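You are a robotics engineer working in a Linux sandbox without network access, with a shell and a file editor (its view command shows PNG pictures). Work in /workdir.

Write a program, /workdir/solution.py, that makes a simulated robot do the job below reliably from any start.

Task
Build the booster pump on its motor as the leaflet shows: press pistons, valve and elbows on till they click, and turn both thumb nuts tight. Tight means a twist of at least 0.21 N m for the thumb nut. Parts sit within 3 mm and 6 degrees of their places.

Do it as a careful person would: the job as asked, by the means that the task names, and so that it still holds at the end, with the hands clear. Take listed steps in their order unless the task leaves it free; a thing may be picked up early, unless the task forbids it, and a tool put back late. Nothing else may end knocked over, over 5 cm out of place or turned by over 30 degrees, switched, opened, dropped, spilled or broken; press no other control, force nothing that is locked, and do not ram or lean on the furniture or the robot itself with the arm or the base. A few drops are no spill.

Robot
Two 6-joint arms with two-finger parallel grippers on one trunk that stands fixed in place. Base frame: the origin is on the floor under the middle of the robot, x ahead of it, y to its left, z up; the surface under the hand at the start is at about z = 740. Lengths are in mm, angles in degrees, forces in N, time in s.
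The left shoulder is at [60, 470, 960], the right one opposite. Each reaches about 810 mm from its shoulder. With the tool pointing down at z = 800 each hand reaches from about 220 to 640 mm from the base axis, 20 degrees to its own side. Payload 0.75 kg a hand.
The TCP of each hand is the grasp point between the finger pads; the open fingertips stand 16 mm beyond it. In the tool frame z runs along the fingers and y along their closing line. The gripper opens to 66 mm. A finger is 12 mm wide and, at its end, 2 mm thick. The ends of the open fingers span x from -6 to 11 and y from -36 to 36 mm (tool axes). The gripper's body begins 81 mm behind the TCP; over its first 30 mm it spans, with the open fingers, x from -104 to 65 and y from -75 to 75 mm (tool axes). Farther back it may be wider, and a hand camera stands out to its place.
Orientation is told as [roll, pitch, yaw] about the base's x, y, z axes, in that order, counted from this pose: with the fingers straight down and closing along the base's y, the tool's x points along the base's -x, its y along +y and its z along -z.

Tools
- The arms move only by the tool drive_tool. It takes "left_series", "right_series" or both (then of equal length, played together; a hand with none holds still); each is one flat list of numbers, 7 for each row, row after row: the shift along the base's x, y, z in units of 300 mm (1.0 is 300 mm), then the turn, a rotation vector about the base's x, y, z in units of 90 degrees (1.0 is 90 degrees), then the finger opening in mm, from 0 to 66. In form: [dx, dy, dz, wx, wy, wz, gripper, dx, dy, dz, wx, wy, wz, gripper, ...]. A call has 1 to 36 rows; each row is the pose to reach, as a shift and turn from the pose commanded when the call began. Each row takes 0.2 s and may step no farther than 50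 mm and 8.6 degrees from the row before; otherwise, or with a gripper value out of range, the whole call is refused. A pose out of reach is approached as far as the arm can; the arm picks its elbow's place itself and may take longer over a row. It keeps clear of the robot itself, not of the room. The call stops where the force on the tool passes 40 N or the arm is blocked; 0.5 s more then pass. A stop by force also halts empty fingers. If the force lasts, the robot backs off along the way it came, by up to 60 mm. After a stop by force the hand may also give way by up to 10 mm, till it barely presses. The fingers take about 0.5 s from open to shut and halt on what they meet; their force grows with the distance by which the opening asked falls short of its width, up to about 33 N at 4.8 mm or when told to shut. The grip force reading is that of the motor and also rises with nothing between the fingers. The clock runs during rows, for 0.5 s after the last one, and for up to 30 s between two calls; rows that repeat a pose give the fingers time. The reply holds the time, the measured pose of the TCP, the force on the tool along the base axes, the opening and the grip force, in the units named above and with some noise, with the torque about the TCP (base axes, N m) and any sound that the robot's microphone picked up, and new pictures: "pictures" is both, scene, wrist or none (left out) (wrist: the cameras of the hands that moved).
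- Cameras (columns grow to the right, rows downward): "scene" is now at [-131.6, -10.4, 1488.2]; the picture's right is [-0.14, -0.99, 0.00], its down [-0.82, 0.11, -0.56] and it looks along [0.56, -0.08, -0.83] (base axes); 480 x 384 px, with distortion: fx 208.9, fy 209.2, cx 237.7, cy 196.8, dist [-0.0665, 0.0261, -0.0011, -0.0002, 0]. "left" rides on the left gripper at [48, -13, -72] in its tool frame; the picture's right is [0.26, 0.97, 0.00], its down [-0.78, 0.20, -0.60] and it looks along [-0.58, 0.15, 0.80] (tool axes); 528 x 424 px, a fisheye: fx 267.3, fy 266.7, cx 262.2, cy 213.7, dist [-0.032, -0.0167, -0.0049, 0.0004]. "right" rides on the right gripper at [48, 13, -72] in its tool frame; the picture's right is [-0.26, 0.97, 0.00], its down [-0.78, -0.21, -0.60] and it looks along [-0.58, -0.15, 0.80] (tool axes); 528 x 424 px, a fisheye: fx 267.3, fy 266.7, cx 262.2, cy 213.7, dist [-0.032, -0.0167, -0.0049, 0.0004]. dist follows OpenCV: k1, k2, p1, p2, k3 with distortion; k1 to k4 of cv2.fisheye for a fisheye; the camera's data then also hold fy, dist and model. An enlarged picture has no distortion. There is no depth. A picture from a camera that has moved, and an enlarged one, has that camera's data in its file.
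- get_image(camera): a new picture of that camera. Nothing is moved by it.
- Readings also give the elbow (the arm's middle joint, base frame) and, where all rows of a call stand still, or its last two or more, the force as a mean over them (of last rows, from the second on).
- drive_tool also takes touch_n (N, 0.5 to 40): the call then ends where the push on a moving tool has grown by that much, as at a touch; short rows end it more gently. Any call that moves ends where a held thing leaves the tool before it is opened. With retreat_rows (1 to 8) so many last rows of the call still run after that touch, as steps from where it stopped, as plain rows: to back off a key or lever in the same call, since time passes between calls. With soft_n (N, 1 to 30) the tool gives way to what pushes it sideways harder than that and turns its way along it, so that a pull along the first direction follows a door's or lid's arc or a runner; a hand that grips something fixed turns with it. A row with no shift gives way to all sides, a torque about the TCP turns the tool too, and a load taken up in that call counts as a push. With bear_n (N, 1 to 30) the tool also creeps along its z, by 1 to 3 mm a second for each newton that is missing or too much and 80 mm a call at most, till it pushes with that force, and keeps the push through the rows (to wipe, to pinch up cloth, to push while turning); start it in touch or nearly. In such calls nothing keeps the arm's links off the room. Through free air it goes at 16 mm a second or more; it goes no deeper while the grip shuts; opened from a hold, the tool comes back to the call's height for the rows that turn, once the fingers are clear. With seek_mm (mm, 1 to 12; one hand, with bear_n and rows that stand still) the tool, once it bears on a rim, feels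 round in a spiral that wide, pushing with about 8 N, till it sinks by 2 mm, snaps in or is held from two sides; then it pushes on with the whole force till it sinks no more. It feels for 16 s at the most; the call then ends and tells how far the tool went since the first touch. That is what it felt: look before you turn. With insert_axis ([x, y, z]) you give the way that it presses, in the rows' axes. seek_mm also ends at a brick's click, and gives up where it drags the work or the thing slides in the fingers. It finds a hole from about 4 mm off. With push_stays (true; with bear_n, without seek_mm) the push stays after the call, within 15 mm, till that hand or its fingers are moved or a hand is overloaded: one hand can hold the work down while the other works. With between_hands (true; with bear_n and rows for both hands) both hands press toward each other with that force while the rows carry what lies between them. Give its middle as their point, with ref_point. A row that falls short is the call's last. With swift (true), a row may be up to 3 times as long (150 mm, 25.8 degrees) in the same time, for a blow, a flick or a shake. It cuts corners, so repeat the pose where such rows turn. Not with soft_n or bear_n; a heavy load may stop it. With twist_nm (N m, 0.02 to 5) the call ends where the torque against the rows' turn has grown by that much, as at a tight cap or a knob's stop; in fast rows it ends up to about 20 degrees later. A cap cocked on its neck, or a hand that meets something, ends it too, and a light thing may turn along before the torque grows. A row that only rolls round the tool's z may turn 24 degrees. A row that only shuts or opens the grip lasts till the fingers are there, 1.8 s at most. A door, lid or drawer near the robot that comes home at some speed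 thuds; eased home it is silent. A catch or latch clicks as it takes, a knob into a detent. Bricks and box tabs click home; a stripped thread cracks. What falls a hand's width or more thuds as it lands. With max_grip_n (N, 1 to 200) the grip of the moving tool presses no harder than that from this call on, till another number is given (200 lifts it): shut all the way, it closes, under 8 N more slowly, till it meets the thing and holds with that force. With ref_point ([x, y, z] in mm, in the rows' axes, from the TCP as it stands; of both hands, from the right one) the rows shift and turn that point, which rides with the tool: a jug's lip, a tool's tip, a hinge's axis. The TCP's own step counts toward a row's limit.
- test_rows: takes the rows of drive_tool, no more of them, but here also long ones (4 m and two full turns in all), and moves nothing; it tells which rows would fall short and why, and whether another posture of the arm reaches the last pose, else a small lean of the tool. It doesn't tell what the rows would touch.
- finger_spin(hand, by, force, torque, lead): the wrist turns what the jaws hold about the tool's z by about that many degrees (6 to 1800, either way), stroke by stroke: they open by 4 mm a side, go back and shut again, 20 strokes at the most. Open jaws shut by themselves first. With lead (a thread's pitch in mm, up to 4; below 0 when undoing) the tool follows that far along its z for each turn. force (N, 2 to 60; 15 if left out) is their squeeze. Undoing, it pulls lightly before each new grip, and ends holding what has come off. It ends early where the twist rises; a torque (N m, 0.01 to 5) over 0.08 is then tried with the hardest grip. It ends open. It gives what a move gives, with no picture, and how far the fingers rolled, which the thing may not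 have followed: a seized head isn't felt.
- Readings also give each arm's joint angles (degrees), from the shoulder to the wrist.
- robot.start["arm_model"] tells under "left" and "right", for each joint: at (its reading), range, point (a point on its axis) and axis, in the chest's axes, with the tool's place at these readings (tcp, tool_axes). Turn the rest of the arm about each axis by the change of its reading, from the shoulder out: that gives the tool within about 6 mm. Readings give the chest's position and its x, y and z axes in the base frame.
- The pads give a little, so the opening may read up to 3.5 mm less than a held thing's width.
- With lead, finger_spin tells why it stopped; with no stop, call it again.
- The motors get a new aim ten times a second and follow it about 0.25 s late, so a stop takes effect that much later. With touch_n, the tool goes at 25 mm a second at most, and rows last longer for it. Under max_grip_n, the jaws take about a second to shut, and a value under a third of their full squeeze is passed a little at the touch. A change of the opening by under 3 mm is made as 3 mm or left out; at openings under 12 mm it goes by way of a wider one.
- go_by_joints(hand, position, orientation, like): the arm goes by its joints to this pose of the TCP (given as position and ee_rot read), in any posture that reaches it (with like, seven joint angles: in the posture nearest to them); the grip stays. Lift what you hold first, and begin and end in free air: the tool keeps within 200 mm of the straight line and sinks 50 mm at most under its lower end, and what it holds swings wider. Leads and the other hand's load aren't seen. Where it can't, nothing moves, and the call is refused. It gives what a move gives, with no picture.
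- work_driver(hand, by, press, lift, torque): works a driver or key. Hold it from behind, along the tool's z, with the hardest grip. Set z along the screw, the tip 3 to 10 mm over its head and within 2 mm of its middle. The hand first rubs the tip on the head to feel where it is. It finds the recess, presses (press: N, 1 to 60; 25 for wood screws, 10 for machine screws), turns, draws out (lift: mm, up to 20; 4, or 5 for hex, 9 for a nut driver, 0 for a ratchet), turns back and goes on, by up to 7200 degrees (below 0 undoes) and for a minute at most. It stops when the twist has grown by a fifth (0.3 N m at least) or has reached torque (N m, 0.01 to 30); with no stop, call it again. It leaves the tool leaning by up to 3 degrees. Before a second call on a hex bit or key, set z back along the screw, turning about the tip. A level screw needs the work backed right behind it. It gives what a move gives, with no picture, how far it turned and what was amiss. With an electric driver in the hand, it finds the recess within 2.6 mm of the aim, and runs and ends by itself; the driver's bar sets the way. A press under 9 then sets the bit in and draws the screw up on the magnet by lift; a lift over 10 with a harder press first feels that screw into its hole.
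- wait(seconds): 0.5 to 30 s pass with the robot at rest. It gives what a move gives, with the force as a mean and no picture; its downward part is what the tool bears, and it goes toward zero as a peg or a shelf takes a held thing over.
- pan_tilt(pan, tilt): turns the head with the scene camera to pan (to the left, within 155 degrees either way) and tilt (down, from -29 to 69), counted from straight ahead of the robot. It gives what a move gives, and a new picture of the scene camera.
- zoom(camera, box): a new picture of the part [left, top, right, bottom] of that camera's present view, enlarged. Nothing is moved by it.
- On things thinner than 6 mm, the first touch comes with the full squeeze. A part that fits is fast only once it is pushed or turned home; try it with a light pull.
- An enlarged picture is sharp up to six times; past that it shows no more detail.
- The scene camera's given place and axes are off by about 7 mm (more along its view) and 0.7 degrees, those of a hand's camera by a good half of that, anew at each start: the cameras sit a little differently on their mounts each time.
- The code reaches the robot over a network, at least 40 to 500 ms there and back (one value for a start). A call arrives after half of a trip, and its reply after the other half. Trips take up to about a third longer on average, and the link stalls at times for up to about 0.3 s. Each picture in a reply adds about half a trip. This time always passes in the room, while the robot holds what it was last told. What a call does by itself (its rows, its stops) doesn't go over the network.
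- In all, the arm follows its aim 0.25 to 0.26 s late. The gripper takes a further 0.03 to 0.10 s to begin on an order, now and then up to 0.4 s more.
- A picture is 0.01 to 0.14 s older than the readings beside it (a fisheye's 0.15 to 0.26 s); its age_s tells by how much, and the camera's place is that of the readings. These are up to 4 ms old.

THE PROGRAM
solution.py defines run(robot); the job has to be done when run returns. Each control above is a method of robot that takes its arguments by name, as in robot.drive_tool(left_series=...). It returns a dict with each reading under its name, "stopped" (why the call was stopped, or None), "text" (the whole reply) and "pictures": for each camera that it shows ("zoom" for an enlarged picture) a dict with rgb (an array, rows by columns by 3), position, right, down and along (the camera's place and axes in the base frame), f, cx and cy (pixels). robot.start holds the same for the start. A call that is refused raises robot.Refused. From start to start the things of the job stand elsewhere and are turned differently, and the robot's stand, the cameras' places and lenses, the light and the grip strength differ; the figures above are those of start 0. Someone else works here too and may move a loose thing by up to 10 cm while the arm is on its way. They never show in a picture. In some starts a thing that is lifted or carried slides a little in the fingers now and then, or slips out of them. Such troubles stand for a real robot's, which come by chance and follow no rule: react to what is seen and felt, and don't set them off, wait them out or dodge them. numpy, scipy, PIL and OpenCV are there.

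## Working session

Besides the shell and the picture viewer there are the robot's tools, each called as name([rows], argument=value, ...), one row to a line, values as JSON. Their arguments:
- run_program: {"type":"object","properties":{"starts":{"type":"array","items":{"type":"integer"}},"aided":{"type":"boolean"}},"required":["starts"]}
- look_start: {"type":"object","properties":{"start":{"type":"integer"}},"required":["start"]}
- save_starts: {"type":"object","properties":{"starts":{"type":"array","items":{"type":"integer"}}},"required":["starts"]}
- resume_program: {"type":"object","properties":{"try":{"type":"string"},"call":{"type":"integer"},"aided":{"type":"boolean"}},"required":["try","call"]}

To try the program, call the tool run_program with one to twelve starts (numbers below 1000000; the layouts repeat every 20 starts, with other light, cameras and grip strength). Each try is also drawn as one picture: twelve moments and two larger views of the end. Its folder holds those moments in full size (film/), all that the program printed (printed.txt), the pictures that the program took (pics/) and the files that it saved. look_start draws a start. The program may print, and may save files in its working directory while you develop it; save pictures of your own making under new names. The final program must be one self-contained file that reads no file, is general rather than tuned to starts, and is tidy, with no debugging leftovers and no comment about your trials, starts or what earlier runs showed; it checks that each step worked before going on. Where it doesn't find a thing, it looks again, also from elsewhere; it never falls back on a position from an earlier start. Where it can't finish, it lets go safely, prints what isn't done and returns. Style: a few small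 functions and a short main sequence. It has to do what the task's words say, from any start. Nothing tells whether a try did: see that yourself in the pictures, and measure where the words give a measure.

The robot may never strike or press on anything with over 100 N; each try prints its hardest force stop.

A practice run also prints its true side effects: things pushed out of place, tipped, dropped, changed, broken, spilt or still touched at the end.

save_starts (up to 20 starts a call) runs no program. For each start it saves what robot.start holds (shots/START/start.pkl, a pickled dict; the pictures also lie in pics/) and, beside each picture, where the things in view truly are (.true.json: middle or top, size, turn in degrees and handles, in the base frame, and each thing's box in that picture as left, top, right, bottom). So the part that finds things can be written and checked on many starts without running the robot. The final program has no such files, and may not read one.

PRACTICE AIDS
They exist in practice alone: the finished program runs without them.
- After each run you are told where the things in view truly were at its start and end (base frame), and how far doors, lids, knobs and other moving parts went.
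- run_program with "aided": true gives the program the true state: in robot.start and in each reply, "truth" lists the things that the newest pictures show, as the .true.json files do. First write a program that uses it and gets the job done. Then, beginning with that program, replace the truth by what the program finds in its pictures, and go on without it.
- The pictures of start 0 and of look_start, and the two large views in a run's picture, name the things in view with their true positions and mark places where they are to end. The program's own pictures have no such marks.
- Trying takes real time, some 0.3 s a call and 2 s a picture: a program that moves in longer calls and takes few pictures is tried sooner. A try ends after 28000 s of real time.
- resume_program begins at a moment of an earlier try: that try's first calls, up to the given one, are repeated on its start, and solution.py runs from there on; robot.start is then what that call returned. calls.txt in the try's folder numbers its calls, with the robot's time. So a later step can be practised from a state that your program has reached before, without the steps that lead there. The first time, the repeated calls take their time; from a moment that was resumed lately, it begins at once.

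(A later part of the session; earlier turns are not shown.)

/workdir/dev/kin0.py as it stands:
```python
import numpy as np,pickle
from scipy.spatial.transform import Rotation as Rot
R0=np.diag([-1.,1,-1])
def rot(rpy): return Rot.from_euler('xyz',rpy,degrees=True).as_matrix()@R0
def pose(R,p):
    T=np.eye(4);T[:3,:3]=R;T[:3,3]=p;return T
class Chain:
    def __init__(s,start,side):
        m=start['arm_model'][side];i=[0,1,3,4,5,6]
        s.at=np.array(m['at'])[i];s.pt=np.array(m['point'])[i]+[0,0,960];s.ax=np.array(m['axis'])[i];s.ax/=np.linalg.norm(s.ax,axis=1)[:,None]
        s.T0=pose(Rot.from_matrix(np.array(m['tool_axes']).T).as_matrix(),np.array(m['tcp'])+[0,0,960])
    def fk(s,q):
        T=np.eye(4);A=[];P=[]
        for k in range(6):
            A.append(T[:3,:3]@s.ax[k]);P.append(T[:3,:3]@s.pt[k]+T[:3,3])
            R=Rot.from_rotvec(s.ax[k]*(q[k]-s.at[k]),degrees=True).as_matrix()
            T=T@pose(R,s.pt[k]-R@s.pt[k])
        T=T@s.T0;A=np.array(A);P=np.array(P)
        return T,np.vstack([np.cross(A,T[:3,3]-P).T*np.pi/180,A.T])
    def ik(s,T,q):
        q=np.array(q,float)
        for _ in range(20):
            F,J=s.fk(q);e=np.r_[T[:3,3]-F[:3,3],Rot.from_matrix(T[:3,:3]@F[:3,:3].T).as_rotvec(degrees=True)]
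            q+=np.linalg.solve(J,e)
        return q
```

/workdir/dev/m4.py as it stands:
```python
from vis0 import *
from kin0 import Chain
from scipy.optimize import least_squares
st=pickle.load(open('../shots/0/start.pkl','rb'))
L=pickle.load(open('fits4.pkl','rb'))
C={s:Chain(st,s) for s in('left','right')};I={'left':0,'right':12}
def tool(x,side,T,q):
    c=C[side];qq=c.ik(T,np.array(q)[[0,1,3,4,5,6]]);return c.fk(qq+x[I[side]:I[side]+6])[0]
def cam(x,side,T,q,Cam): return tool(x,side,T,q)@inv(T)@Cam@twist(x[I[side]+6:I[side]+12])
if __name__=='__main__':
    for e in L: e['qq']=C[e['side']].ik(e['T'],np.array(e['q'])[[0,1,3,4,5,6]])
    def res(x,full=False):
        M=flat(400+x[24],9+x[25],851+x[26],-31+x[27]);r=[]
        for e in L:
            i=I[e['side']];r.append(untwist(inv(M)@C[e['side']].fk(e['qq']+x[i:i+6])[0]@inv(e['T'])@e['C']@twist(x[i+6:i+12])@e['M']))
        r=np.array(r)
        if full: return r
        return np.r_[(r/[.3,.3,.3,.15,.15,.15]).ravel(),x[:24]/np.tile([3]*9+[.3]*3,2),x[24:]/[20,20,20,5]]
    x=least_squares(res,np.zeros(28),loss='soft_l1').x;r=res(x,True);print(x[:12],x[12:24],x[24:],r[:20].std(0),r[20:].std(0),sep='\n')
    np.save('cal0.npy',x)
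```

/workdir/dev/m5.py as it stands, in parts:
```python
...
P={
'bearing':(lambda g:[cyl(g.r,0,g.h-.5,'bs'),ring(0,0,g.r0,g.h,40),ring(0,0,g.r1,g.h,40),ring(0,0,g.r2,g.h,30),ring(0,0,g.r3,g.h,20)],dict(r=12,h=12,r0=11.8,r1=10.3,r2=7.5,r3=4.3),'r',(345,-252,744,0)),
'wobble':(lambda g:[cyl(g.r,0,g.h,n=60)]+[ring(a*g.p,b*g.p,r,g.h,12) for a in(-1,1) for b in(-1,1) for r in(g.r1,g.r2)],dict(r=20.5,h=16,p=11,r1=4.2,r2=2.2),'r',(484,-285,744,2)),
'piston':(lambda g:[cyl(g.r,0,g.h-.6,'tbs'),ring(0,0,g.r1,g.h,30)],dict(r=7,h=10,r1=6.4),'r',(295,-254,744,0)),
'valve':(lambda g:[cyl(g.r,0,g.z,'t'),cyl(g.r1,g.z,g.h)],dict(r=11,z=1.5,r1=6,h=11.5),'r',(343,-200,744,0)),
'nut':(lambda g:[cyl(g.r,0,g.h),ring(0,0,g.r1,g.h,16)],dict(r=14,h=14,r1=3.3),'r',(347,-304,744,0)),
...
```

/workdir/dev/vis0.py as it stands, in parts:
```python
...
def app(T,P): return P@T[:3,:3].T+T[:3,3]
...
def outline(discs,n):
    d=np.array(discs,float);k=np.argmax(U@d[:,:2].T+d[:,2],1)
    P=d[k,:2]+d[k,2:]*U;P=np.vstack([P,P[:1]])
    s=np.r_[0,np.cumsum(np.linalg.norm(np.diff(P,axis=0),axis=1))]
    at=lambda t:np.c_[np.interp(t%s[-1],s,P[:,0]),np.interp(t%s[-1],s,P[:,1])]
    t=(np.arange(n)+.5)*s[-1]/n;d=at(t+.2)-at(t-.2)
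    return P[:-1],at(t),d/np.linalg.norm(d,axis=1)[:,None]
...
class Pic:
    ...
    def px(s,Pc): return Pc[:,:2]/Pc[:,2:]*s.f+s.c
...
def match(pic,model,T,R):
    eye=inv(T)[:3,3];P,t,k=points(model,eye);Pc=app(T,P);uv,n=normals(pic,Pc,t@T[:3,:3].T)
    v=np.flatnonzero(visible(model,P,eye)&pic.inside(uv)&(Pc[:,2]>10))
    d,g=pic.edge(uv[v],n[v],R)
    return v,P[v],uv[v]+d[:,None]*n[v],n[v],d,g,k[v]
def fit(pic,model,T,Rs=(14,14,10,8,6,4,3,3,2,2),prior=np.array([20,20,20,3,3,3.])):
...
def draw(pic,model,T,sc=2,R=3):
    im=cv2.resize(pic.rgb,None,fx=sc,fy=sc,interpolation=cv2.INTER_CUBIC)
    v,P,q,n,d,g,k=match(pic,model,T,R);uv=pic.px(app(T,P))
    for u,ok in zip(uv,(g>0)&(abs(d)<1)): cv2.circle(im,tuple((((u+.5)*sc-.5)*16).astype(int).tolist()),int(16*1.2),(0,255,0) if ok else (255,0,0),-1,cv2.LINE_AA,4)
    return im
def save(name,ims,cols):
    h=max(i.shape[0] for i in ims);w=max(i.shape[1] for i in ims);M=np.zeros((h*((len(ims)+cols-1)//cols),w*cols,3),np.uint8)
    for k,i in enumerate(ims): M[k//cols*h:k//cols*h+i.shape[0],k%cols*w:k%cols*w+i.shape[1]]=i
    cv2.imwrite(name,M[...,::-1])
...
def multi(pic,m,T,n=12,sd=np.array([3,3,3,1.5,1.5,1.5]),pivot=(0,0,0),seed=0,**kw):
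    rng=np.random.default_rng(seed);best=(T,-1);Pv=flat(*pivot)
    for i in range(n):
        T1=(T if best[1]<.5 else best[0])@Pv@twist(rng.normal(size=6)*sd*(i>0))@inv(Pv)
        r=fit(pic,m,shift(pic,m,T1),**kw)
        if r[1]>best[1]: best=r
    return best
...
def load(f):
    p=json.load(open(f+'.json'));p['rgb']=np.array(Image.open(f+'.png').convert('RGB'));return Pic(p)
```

View /tmp/a.png

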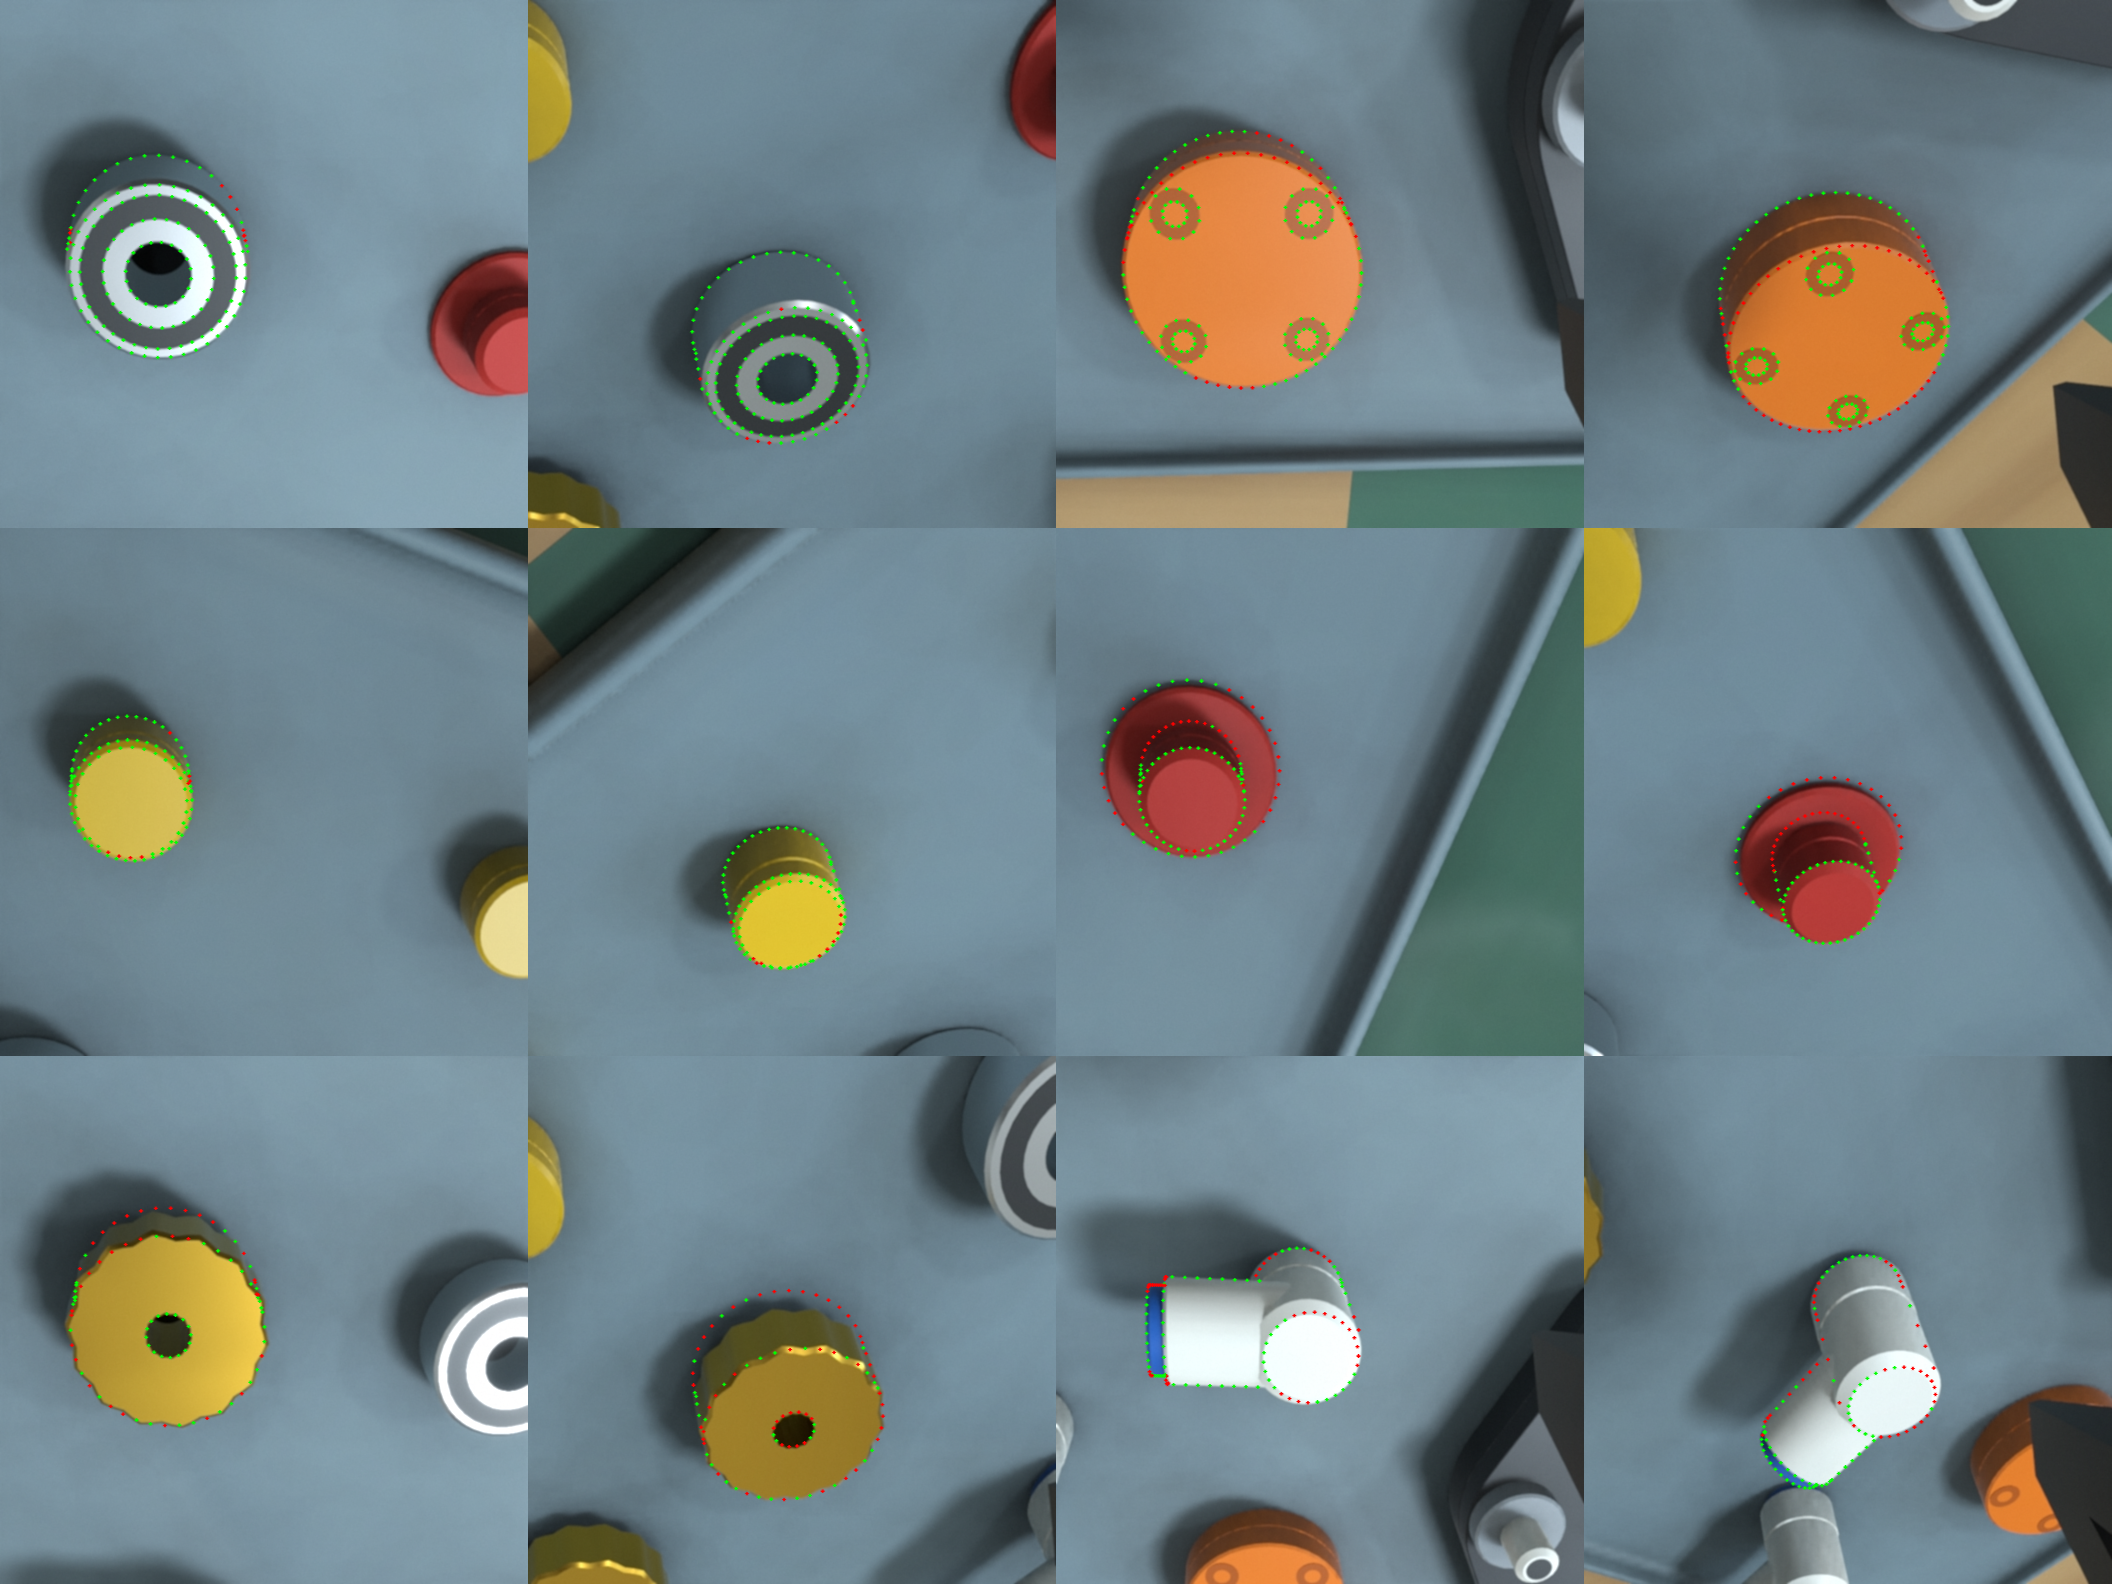

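```bash
cd /workdir/dev; python3 m5.py head housing diaphragm vplate gasket; python3 - <<'EOF'
import cv2
i=cv2.imread('/tmp/a.png');cv2.imwrite('/tmp/a.png',cv2.resize(i,None,fx=.75,fy=.75,interpolation=cv2.INTER_AREA))
EOF
```

```text
head {'R': 28, 'r': 9.89, 'rh': 3.5, 'h': 17.65, 'y': 17.05, 'r1': 10.59, 'z1': 23.32, 'r2': 4.74, 'z2': 35.0, 'r3': 2.61, 'z3': 37.07, 'r4': 3.82}
    0.82 [ 456.73 -206.85  744.98    0.1    -0.02    2.11]
    0.85 [ 456.77 -206.88  745.02   -0.33   -0.06    2.34]
    0.88 [ 456.98 -207.22  744.78   -0.03    0.01    2.27]
housing {'R': 28, 'r': 9.93, 'rh': 3.6, 'h': 19.21, 'r1': 21.85}
    0.9 [312.26 300.69 744.39  -0.     0.02   0.48]
    0.8 [312.32 300.98 743.99  -0.     0.01   0.4 ]
    0.97 [311.88 300.47 744.72   0.08  -0.03   0.8 ]
diaphragm {'R': 28, 'r': 10.01, 'rh': 2.46, 'h': 3, 'p': 10.6, 'r1': 2.53, 'r2': 2.44, 'z': 8.22}
    0.73 [313.51 235.65 752.12  -0.11  -0.06   1.17]
    0.81 [314.28 235.78 751.51  -0.16  -0.02   1.17]
    0.74 [313.74 235.17 751.96   0.     0.03   1.7 ]
vplate {'R': 28, 'r': 10.0, 'rh': 3.56, 'h': 15.14, 'r1': 2.94, 'z': 21.45, 'p': 17.03, 'r2': 1.54}
    0.96 [436.93 342.55 743.93  -0.09  -0.03   1.4 ]
    0.97 [436.86 342.2  744.09  -0.3   -0.06   1.29]
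    0.94 [436.74 342.05 743.62  -0.04   0.01   1.52]
gasket {'R': 28, 'r': 9.96, 'rh': 3.63, 'h': 2, 'r1': 21.79}
    0.98 [439.9  238.53 752.08  -0.01  -0.     1.38]
    1.0 [439.74 238.75 752.19  -0.02  -0.02   1.28]
    0.92 [439.72 238.08 752.22   0.01  -0.14   1.73]
```

View /tmp/a.png

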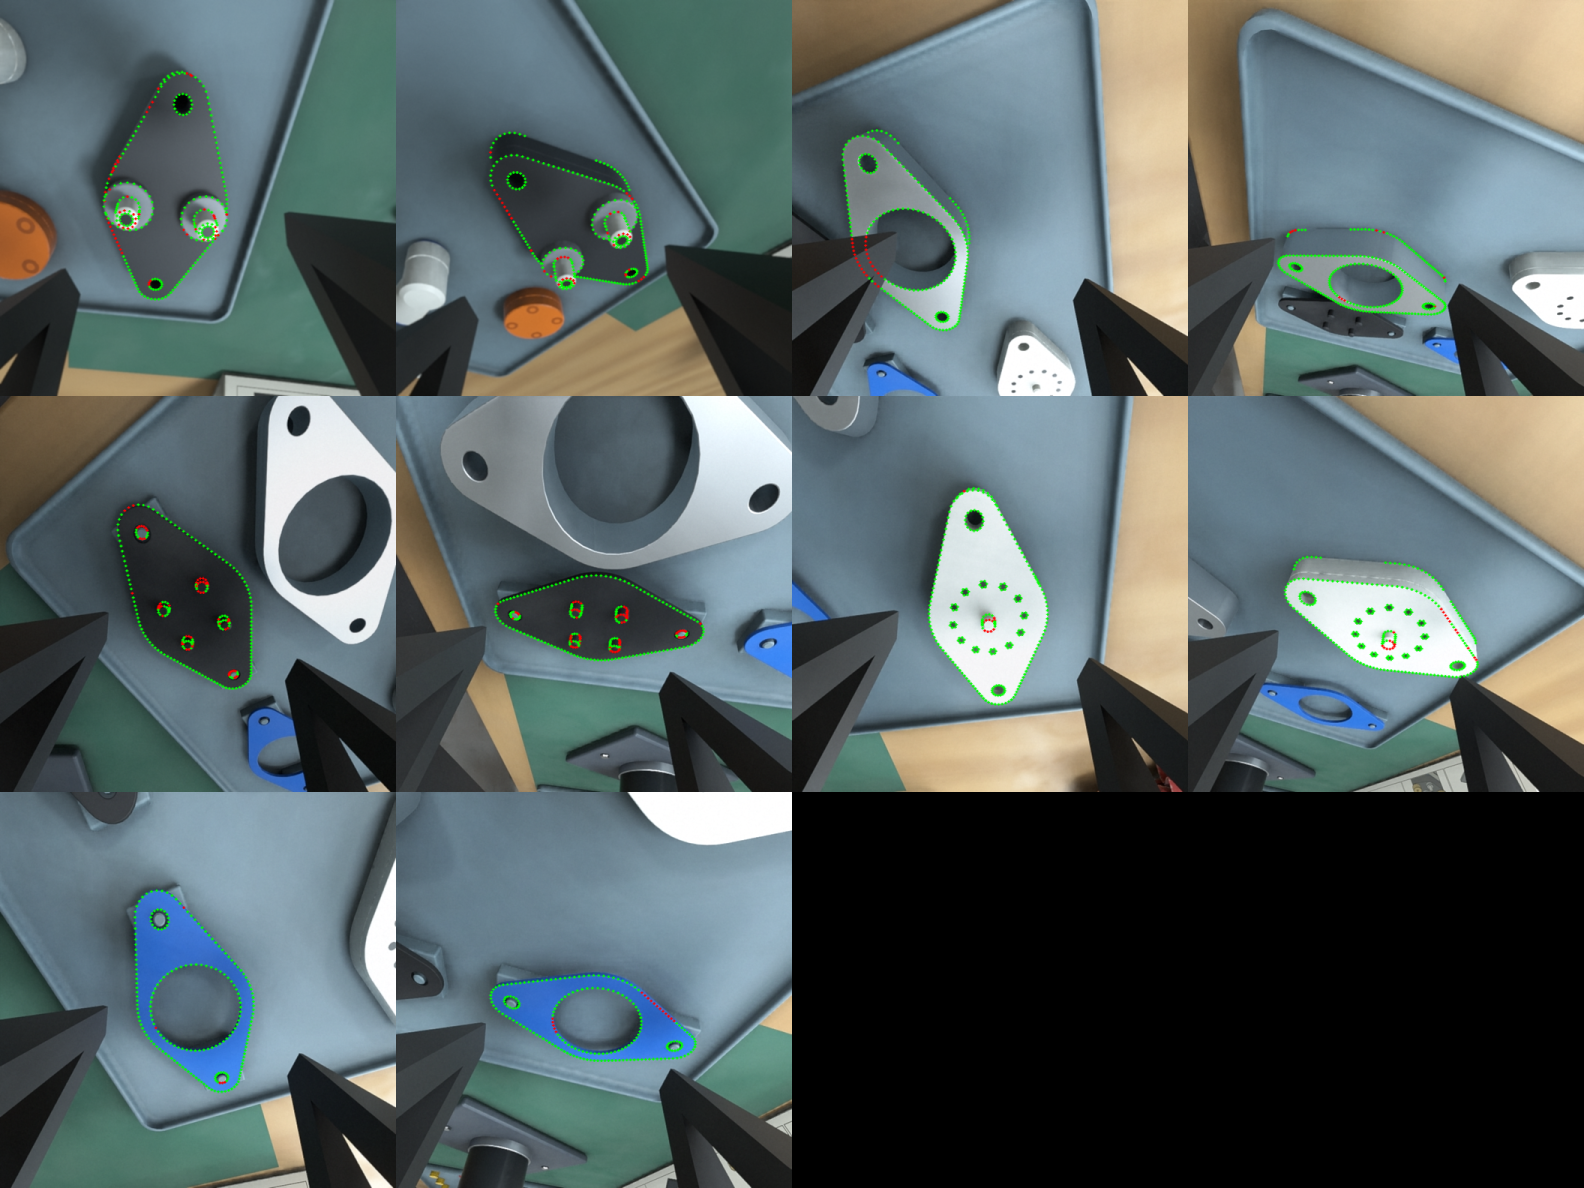

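```bash
cd /workdir/dev
cat > m6.py <<'EOF'
from m4 import *
x=np.load('cal0.npy')
L=[e for e in pickle.load(open('../runs/005_start0/log.pkl','rb')) if e['kind']=='pic' and e['tag']=='see']
def rect(e,ax,off,ur,zr,sc,step):
    p=Pic(e['pic']);T=inv(cam(x,'left',e['T'],e['q'],p.T))@tool(x,'right',e['Tr'],e['qr']);eye=inv(T)[:3,3]
    u,z=np.meshgrid(np.arange(ur[0],ur[1],1/sc),np.arange(zr[0],zr[1],1/sc));P=np.zeros(u.shape+(3,));P[...,ax]=u;P[...,2]=z;P[...,1-ax]=off*np.sign(eye[1-ax])
    g=p.px(app(T,P.reshape(-1,3))).reshape(u.shape+(2,)).astype(np.float32)
    im=cv2.remap((255*(p.rgb/255)**.6).astype(np.uint8),g[...,0],g[...,1],cv2.INTER_CUBIC)
    for v in range(-200,200,step):
        c=(255,0,0) if v==0 else (0,120,255)
        cv2.line(im,(int((v-ur[0])*sc),0),(int((v-ur[0])*sc),2000),c,1);cv2.line(im,(0,int((v-zr[0])*sc)),(2000,int((v-zr[0])*sc)),c,1)
    print(eye,e['gr'])
    return im
save('/tmp/a.png',[rect(L[2],0,7,(-125,125),(-190,30),2.2,20),rect(L[10],1,10,(-125,125),(-190,30),2.2,20),rect(L[3],0,7,(-25,25),(-22,22),11,5),rect(L[11],1,5,(-25,25),(-22,22),11,5)],2)
EOF
python3 m6.py
```

```text
[  8.69 265.13  48.55] 14.1
[264.87  -7.22  36.52] 14.1
[  8.64 264.99  48.54] 14.1
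[264.87  -7.21  36.62] 14.1
```

View /tmp/a.png

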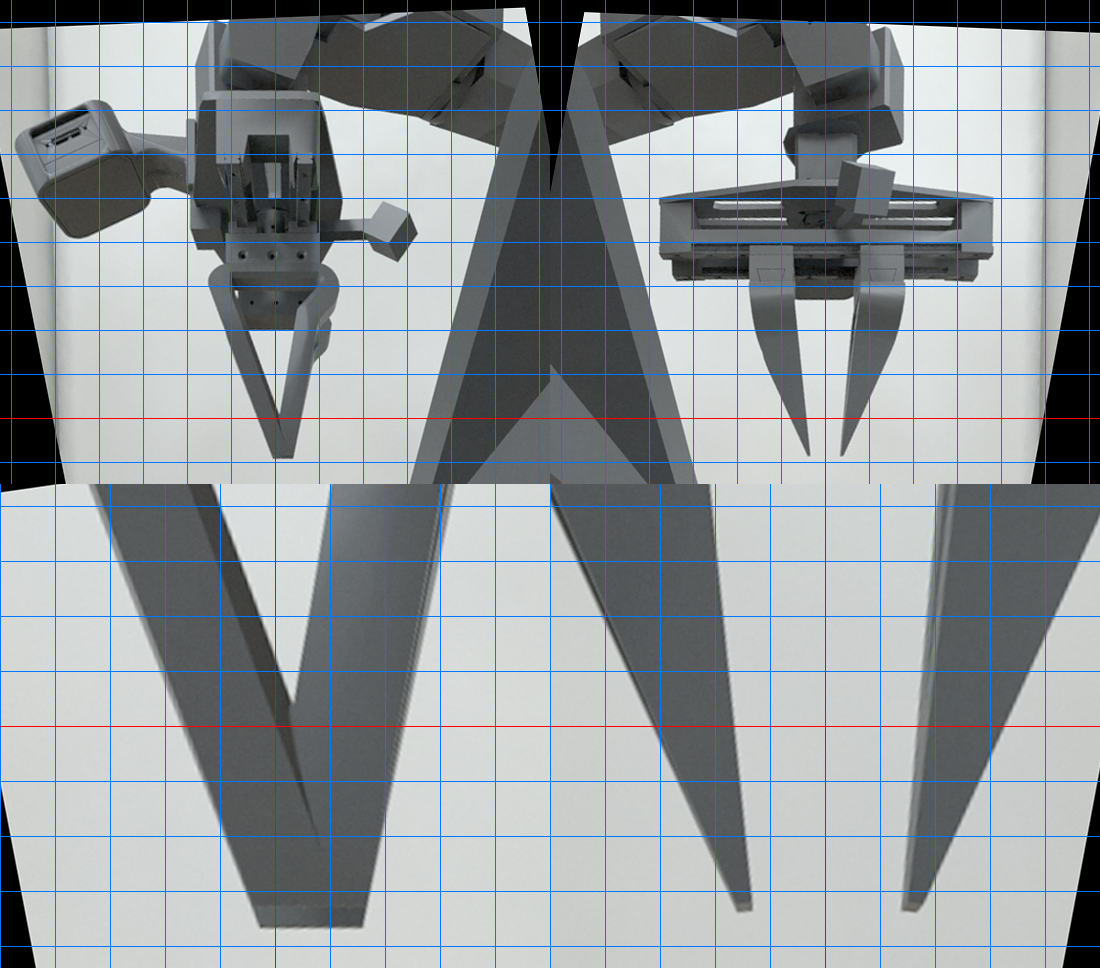

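```bash
cd /workdir
mkdir -p src; cat > src/a_geometry.py <<'EOF'
"""Builds the booster pump on its motor in the order of the leaflet.

The parts are found by fitting their outlines to enlarged pictures. One Kalman filter holds
their poses together with the errors of the arms and the cameras. Lengths are in mm, angles
in degrees, forces in N.
"""
import itertools

import cv2
import numpy as np
from numpy.linalg import inv, norm, solve
from scipy.spatial import ConvexHull
from scipy.spatial.transform import Rotation


class Trouble(Exception):
    """A step did not work."""


# ---------------------------------------------------------------- poses

def pose(rotation, position):
    T = np.eye(4)
    T[:3, :3], T[:3, 3] = rotation, position
    return T


def at(x=0, y=0, z=0, yaw=0):
    c, s = np.cos(np.radians(yaw)), np.sin(np.radians(yaw))
    return np.array([[c, -s, 0, x], [s, c, 0, y], [0, 0, 1, z], [0, 0, 0, 1.0]])


def pitched(angle):
    c, s = np.cos(np.radians(angle)), np.sin(np.radians(angle))
    return np.array([[c, 0, s, 0], [0, 1, 0, 0], [-s, 0, c, 0], [0, 0, 0, 1.0]])


def rolled(angle):
    c, s = np.cos(np.radians(angle)), np.sin(np.radians(angle))
    return np.array([[1, 0, 0, 0], [0, c, -s, 0], [0, s, c, 0], [0, 0, 0, 1.0]])


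def twist(v):
    """The pose of a shift and a rotation vector."""
    return pose(cv2.Rodrigues(np.radians(np.array(v[3:], float)))[0], v[:3])


def untwist(T):
    return np.r_[T[:3, 3], Rotation.from_matrix(T[:3, :3]).as_rotvec(degrees=True)]


def moved(T, points):
    return np.asarray(points, float) @ T[:3, :3].T + T[:3, 3]


def yaw_of(T):
    return np.degrees(np.arctan2(T[1, 0] - T[0, 1], T[0, 0] + T[1, 1]))


def tilt_of(T):
    return np.degrees(np.arccos(np.clip(T[2, 2], -1, 1)))


def wrap(angle, period=360):
    return (angle + period / 2) % period - period / 2


def compass(step):
    angles = np.radians(np.arange(0, 360, step))
    return np.c_[np.cos(angles), np.sin(angles)]


# ---------------------------------------------------------------- shapes

class Solid:
    """A convex solid, given by its planes, with points and directions along its edges."""
    planes = None
    points = tangents = np.zeros((0, 3))

    def edges(self, eye):
        return self.points, self.tangents

    def distance(self, points):
        return (points @ self.planes[:, :3].T + self.planes[:, 3]).max(-1)

    def hides(self, points, eye, margin):
        if self.planes is None:
            return np.zeros(len(points), bool)
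        a = points @ self.planes[:, :3].T + self.planes[:, 3] - margin
        b = self.planes[:, :3] @ eye + self.planes[:, 3] - margin
        t = a / (a - b + 1e-12)
        return ~((a > 0) & (b > 0)).any(1) & (np.where(a > 0, t, 0).max(1) < np.where(b > 0, t, 1).min(1))


class Hull(Solid):
    """The hull of some corners; lines are the pairs of corners that show as edges."""

    def __init__(self, corners, lines=()):
        self.skin = corners = np.array(corners, float)
        self.planes = np.unique(ConvexHull(corners).equations.round(6), axis=0)
        for i, j in lines:
            along = corners[j] - corners[i]
            count = int(np.ceil(norm(along) / 1.5))
            self.points = np.vstack([self.points, corners[i] + np.outer((np.arange(count) + .5) / count, along)])
            self.tangents = np.vstack([self.tangents, np.tile(along / norm(along), (count, 1))])


class Prism(Solid):
    """The hull of some discs (x, y, radius), drawn out from one height to another.

    shown names the edges to look for: t for the top rim, b for the bottom rim, s for the sides.
    """

    def __init__(self, discs, low, high, shown="tbs", place=np.eye(4), step=2.0):
        discs, rays, sides = np.array(discs, float), compass(2), compass(10)
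        outer = discs[np.argmax(rays @ discs[:, :2].T + discs[:, 2], 1)]
        self.outline = outer[:, :2] + outer[:, 2:] * rays
        self.shown, self.place = shown, place
        self.heights = low + (high - low) * (lambda n: (np.arange(n) + .5) / n)(max(2, round((high - low) / step)))
        rim, along = self.along_rim(step)
        levels = [z for letter, z in (("t", high), ("b", low)) if letter in shown]
        if levels:
            self.points = moved(place, np.vstack([np.c_[rim, np.full(len(rim), z)] for z in levels]))
            self.tangents = np.tile(np.c_[along, np.zeros(len(rim))], (len(levels), 1)) @ place[:3, :3].T
        levels = np.linspace(low, high, 2 + int((high - low) / 6))
        self.skin = moved(place, np.vstack([np.c_[rim, np.full(len(rim), z)] for z in levels]))
        if high > low:
            walls = np.c_[sides, np.zeros(len(sides)), -(self.outline @ sides.T).max(0)]
            self.planes = np.vstack([walls, [0, 0, 1, -high], [0, 0, -1, low]]) @ inv(place)

    def along_rim(self, step):
        loop = np.vstack([self.outline, self.outline[:1]])
        length = np.r_[0, np.cumsum(norm(np.diff(loop, axis=0), axis=1))]
        count = max(8, round(length[-1] / step))
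        stations = (np.arange(count) + .5) * length[-1] / count
        before, rim, after = (np.stack([np.interp((stations + d) % length[-1], length, c) for c in loop.T], 1)
                              for d in (-.2, 0, .2))
        return rim, (after - before) / norm(after - before, axis=1)[:, None]

    def edges(self, eye):
        if "s" not in self.shown:
            return self.points, self.tangents
        rays = self.outline - moved(inv(self.place), eye)[:2]
        ahead = rays.mean(0)
        bearing = np.arctan2(rays @ [-ahead[1], ahead[0]], rays @ ahead)
        sides = [[*self.outline[i], z] for i in (bearing.argmin(), bearing.argmax()) for z in self.heights]
        return (np.vstack([self.points, moved(self.place, sides)]),
                np.vstack([self.tangents, np.tile(self.place[:3, 2], (len(sides), 1))]))


def rod(radius, low, high, shown="tbs", x=0, y=0, **more):
    return Prism([(x, y, radius)], low, high, shown, **{"step": 1.2 if radius < 15 else 2.0, **more})


def ring(radius, z, x=0, y=0):
    return rod(radius, z, z, "t", x, y)


def box(xs, ys, zs):
    return Hull(list(itertools.product(xs, ys, zs)))


EOF
cat > src/b_parts.py <<'EOF'
# ---------------------------------------------------------------- the parts and the gripper

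TABLE_Z, TRAY_DEPTH, STAND_HEIGHT = 740, 4, 12
FLANGE_Z = TABLE_Z + 111.4
STUDS, STUD_TIP = (-42, 42), 73.5
OVAL = [(0, 0, 28)] + [(x, 0, 10) for x in STUDS]
PEGS = [(10.6 * x, 10.6 * y) for x in (-1, 1) for y in (-1, 1)]
SPIGOTS = (-17, 17)
SIDEWAYS = at(z=23.4) @ pitched(90)


def plate(height, shown="tb"):
    return [Prism(OVAL, 0, height, shown)] + [ring(3.6, height, x) for x in STUDS]


class Kind:
    """What is known of a sort of part. Its origin is the middle of its underside.

    period: the turn after which it is the same again (0: round)
    paint: pairs of a colour and the points that have it
    width, grip_z, squeeze: where and how hard it is held
    """

    def __init__(self, name, solids, period, paint, width=56, grip_z=0, squeeze=200, rests=TRAY_DEPTH):
        self.name, self.solids, self.period, self.paint = name, solids, period, paint
        self.width, self.grip_z, self.squeeze, self.rests = width, grip_z, squeeze, rests
        self.skin = np.vstack([s.skin for s in solids if s.planes is not None])
        self.radius = norm(self.skin[:, :2], axis=1).max()
        self.height = self.skin[:, 2].max()


def spots(radius, z, x=0, y=0):
    return np.c_[compass(45) * radius + [x, y], np.full(8, z)]


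def lobes(z):
    return np.vstack([spots(4, z, 31), spots(4, z, -31)])


MOTOR = Kind("motor", [
    Prism(OVAL, -7.8, 0, "tb"), rod(35, -16.2, -8.5, "tb"), rod(33.4, -94.3, -16.2, "s", step=4),
    Prism([(78 * x, 58.7 * y, 1) for x in (-1, 1) for y in (-1, 1)], -111, -101.4, "t", step=5),
    rod(3.9, 0, 10, "bs"), ring(2.9, 10.7),
    *(s for x in STUDS for s in (rod(2.75, 0, 57, "s", x, step=2), rod(3, 57, STUD_TIP - 1, "s", x),
                                 ring(2, STUD_TIP, x), ring(3.65, 0, x), rod(3.8, -101, -98, "t", x * 1.567)))],
    180, [("pale", lobes(0)), ("dark", spots(50, -101))], rests=FLANGE_Z - TABLE_Z)
BEARING = Kind("cam bearing", [rod(12, 0, 11.3, "bs"), *(ring(r, 11.7) for r in (11.4, 10.16, 7.22, 4.27))],
               0, [("grey", spots(6, 12))], width=24, grip_z=6.5)
WOBBLE = Kind("wobble plate", [rod(20.5, 0, 15.7), *(ring(r, 15.9, x * 1.045, y * 1.045) for x, y in PEGS for r in (2, 4.1))],
              90, [("orange", spots(9, 16))], width=41, grip_z=8)
HOUSING = Kind("drive housing", [*plate(19.6), ring(21.85, 19.6)], 180, [("pale", lobes(20))], grip_z=11)
DIAPHRAGM = Kind("diaphragm", [*plate(3, "t"), *(rod(2.6, 3, 8.5, "tbs", x, y) for x, y in PEGS)],
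                 180, [("dark", lobes(3)), ("dark", spots(17, 3))], grip_z=.5, squeeze=12, rests=STAND_HEIGHT)
PISTON = Kind("piston", [rod(7, 0, 9.2, "bs"), ring(6.4, 9.8)], 0, [("yellow", spots(3.5, 10))], width=14, grip_z=5.5)
VALVE_PLATE = Kind("valve plate", [*plate(15), rod(2.9, 15, 20, "bs"), *(ring(1.5, 15, x, y) for x, y in 17 * compass(30))],
                   180, [("pale", lobes(15)), ("pale", spots(11, 15))], grip_z=8)
VALVE = Kind("outlet valve", [rod(10.8, 0, 1.4, "t"), rod(6.1, 1.4, 11.3, "ts")], 0, [("red", spots(3.5, 11))],
             width=12.2, grip_z=7)
GASKET = Kind("head gasket", [*plate(2, "t"), ring(21.8, 2)], 180, [("blue", lobes(2))],
              grip_z=0, squeeze=10, rests=STAND_HEIGHT)
HEAD = Kind("pump head", [*plate(17.8), *(s for y in SPIGOTS for s in (
    rod(10.6, 17.8, 23.3, "t", 0, y), rod(4.75, 23.3, 35.5, "bs", 0, y), ring(2.6, 37, 0, y)))],
    180, [("dark", lobes(18)), ("pale", np.vstack([spots(7.5, 23, 0, y) for y in SPIGOTS]))], grip_z=10)
NUT = Kind("thumb nut", [rod(14.1, 4, 14, "tbs"), rod(6, 0, 4, ""), ring(3.25, 14)], 0, [("yellow", spots(9, 14))],
           width=28.4, grip_z=9)
ELBOW = Kind("elbow", [rod(9.7, 0, 33, "bs"), ring(8.8, 34), rod(9.7, 8, 26.3, "ts", place=SIDEWAYS),
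                       rod(8.1, 26.3, 29.3, "t", place=SIDEWAYS)],
             360, [("pale", np.vstack([spots(4, 34), spots(3, 33, 17)]))], width=19.4, grip_z=20)

TIP = at(3.3, 0, 16.3)
FINGER = [(-4.75, -.3, 0), (4.75, -.3, 0), (4.75, 1.3, 0), (-4.75, 1.3, 0),
          (-19.3, 3.3, -36), (12.2, 3.3, -36), (12.2, 18, -36), (-19.3, 18, -36)]
FINGER_BASE = [(x, y, z) for x in (-33, 22) for y, z in ((6, -72), (29, -72), (7, -96), (28, -96))]
PALM = [box((-35, 28), (-76, 76), (-130, -85)), box((-120, -35), (-24, 24), (-160, -98)),
        box((28, 62), (-26, 26), (-110, -84)), box((-42, 30), (-32, 32), (-230, -130))]


def gripper(opening):
    """The gripper's solids; its origin is the middle between the fingertips."""
    lines = [(0, 1), (1, 2), (2, 3), (0, 4), (1, 5), (2, 6), (3, 7)]
    solids = []
    for side in (-1, 1):
        tip, base = ((np.array(c) + [0, opening / 2, 0]) * [1, side, 1] for c in (FINGER, FINGER_BASE))
        solids += [Hull(tip, lines), Hull(np.vstack([tip[4:], base]))]
    return solids + PALM


EOF
cat > dev/m7.py <<'EOF'
# finger dims from side views and own views
from m4 import *
import vis0,importlib.util
G={};exec(open('../src/a_geometry.py').read()+open('../src/b_parts.py').read(),G)
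x=np.load('cal0.npy')
L=[e for e in pickle.load(open('../runs/005_start0/log.pkl','rb')) if e['kind']=='pic' and e['tag'] in('see','own')]
class W:
    def __init__(s,c,lines):
        s.h=G['Hull'](c);c=np.array(c);s.P=np.vstack([c[i]+np.outer((np.arange(n)+.5)/n,c[j]-c[i]) for i,j,n in lines]);s.t=np.vstack([np.tile((c[j]-c[i])/np.linalg.norm(c[j]-c[i]),(n,1)) for i,j,n in lines])
    def points(s,eye): return s.P,s.t
    def hides(s,P,eye): return s.h.hides(P,eye,-.1)
def make(D,g):
    c=np.array([[D[f'x{i}'],D[f'y{i}']+g/2,0 if i<4 else -36] for i in range(8)])
    return [W(c*[1,s,1],[(0,1,6),(1,2,2),(2,3,6),(0,4,24),(1,5,24),(2,6,24),(3,7,24)]) for s in(-1,1)]
D={f'{a}{i}':G['FINGER'][i][k] for i in range(8) for k,a in enumerate('xy')}
V=[]
for e in L:
    p=Pic(e['pic']);side=e['side']
    if e['tag']=='see': T=inv(cam(x,'left',e['T'],e['q'],p.T))@tool(x,'right',e['Tr'],e['qr'])@G['TIP'];g=e['gr']
    else: T=inv(cam(x,side,e['T'],e['q'],p.T))@tool(x,side,e['T'],e['q'])@G['TIP'];g=e['g']
    if g<5 or (e['tag']=='see' and p.f<800): continue
    T1,q=multi(p,make(D,g),T,n=4,sd=np.array([1,1,1,.1,.1,.1]),prior=np.array([3,3,3,.1,.1,.1]));V.append([p,T1,g,T,e['tag']+side])
pr=np.array([3,3,3,.05,.05,.05])
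for R in(6,4,3,3,2,2):
    free=list(D);H=np.eye(16)*.3;b=np.zeros(16)
    for v in V:
        p,T,g,T0,_=v;m=make(D,g);T=pose(T0[:3,:3],T[:3,3]);T,_=fit(p,m,T,Rs=(R,R),prior=pr);v[1]=T
        vi,P,q,n,d,gr,k=match(p,m,T,R);r=lambda T,P:((p.px(app(T,P))-q)*n).sum(1)
        r0=r(T,P);w=(gr>0)*np.minimum(gr/15,1)/(1+(r0/(R*.3))**2)**2
        J=np.array([(r(T@twist(e*1e-3),P)-r0)*1e3 for e in np.eye(6)]).T
        K=np.array([(r(T,points(make({**D,k:D[k]+.01},g),0)[0][vi])-r0)*100 for k in free]).T
        S=np.linalg.solve(J.T*w@J+np.diag(pr**-2.),J.T*w);K=K-J@(S@K);r0=r0-J@(S@r0);H+=K.T*w@K;b+=K.T@(w*r0)
    for k,dx in zip(free,-np.linalg.solve(H,b)): D[k]+=float(dx)
print([(round(D[f'x{i}'],2),round(D[f'y{i}'],2)) for i in range(8)])
for p,T,g,T0,t in V: print(t,g,round(fit(p,make(D,g),T,Rs=(2,))[1],2),untwist(inv(T0)@T))
save('/tmp/a.png',[draw(V[i][0],make(D,V[i][2]),V[i][1],1) for i in(3,6,7,8,9,11)],3)
EOF
cd dev; python3 m7.py
```

```text
[(-4.92, -0.04), (4.86, 0.06), (4.78, 1.83), (-4.9, 1.72), (-18.85, 3.81), (11.87, 3.86), (11.85, 17.97), (-18.91, 17.74)]
seeleft 66.1 0.56 [-0.29  6.02  1.02  0.01 -0.   -0.01]
seeleft 14.1 0.77 [-0.2   6.01  1.1   0.01  0.    0.01]
seeleft 14.1 0.94 [ 4.21 -0.13 -0.91 -0.    0.01  0.02]
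seeleft 40.3 0.73 [ 2.02 -2.16 -0.4   0.01  0.    0.01]
seeleft 40.3 0.76 [-6.12 -6.12 -0.87 -0.01 -0.   -0.  ]
seeleft 14.1 0.88 [-3.05  0.42 -0.82  0.01 -0.    0.  ]
ownright 66.1 0.7 [ 0.39 -0.65 -0.46 -0.    0.   -0.01]
ownright 39.9 0.88 [ 0.43 -0.59 -0.76 -0.01  0.   -0.  ]
ownright 14.1 0.87 [-0.4  -1.02  1.21 -0.02  0.01  0.01]
ownleft 66.1 0.94 [-0.35  0.19 -0.53 -0.01 -0.    0.01]
ownleft 39.9 0.98 [ 0.01 -0.09 -1.11 -0.   -0.   -0.01]
ownleft 14.1 0.88 [-0.88  0.53  0.13  0.   -0.01 -0.01]
```

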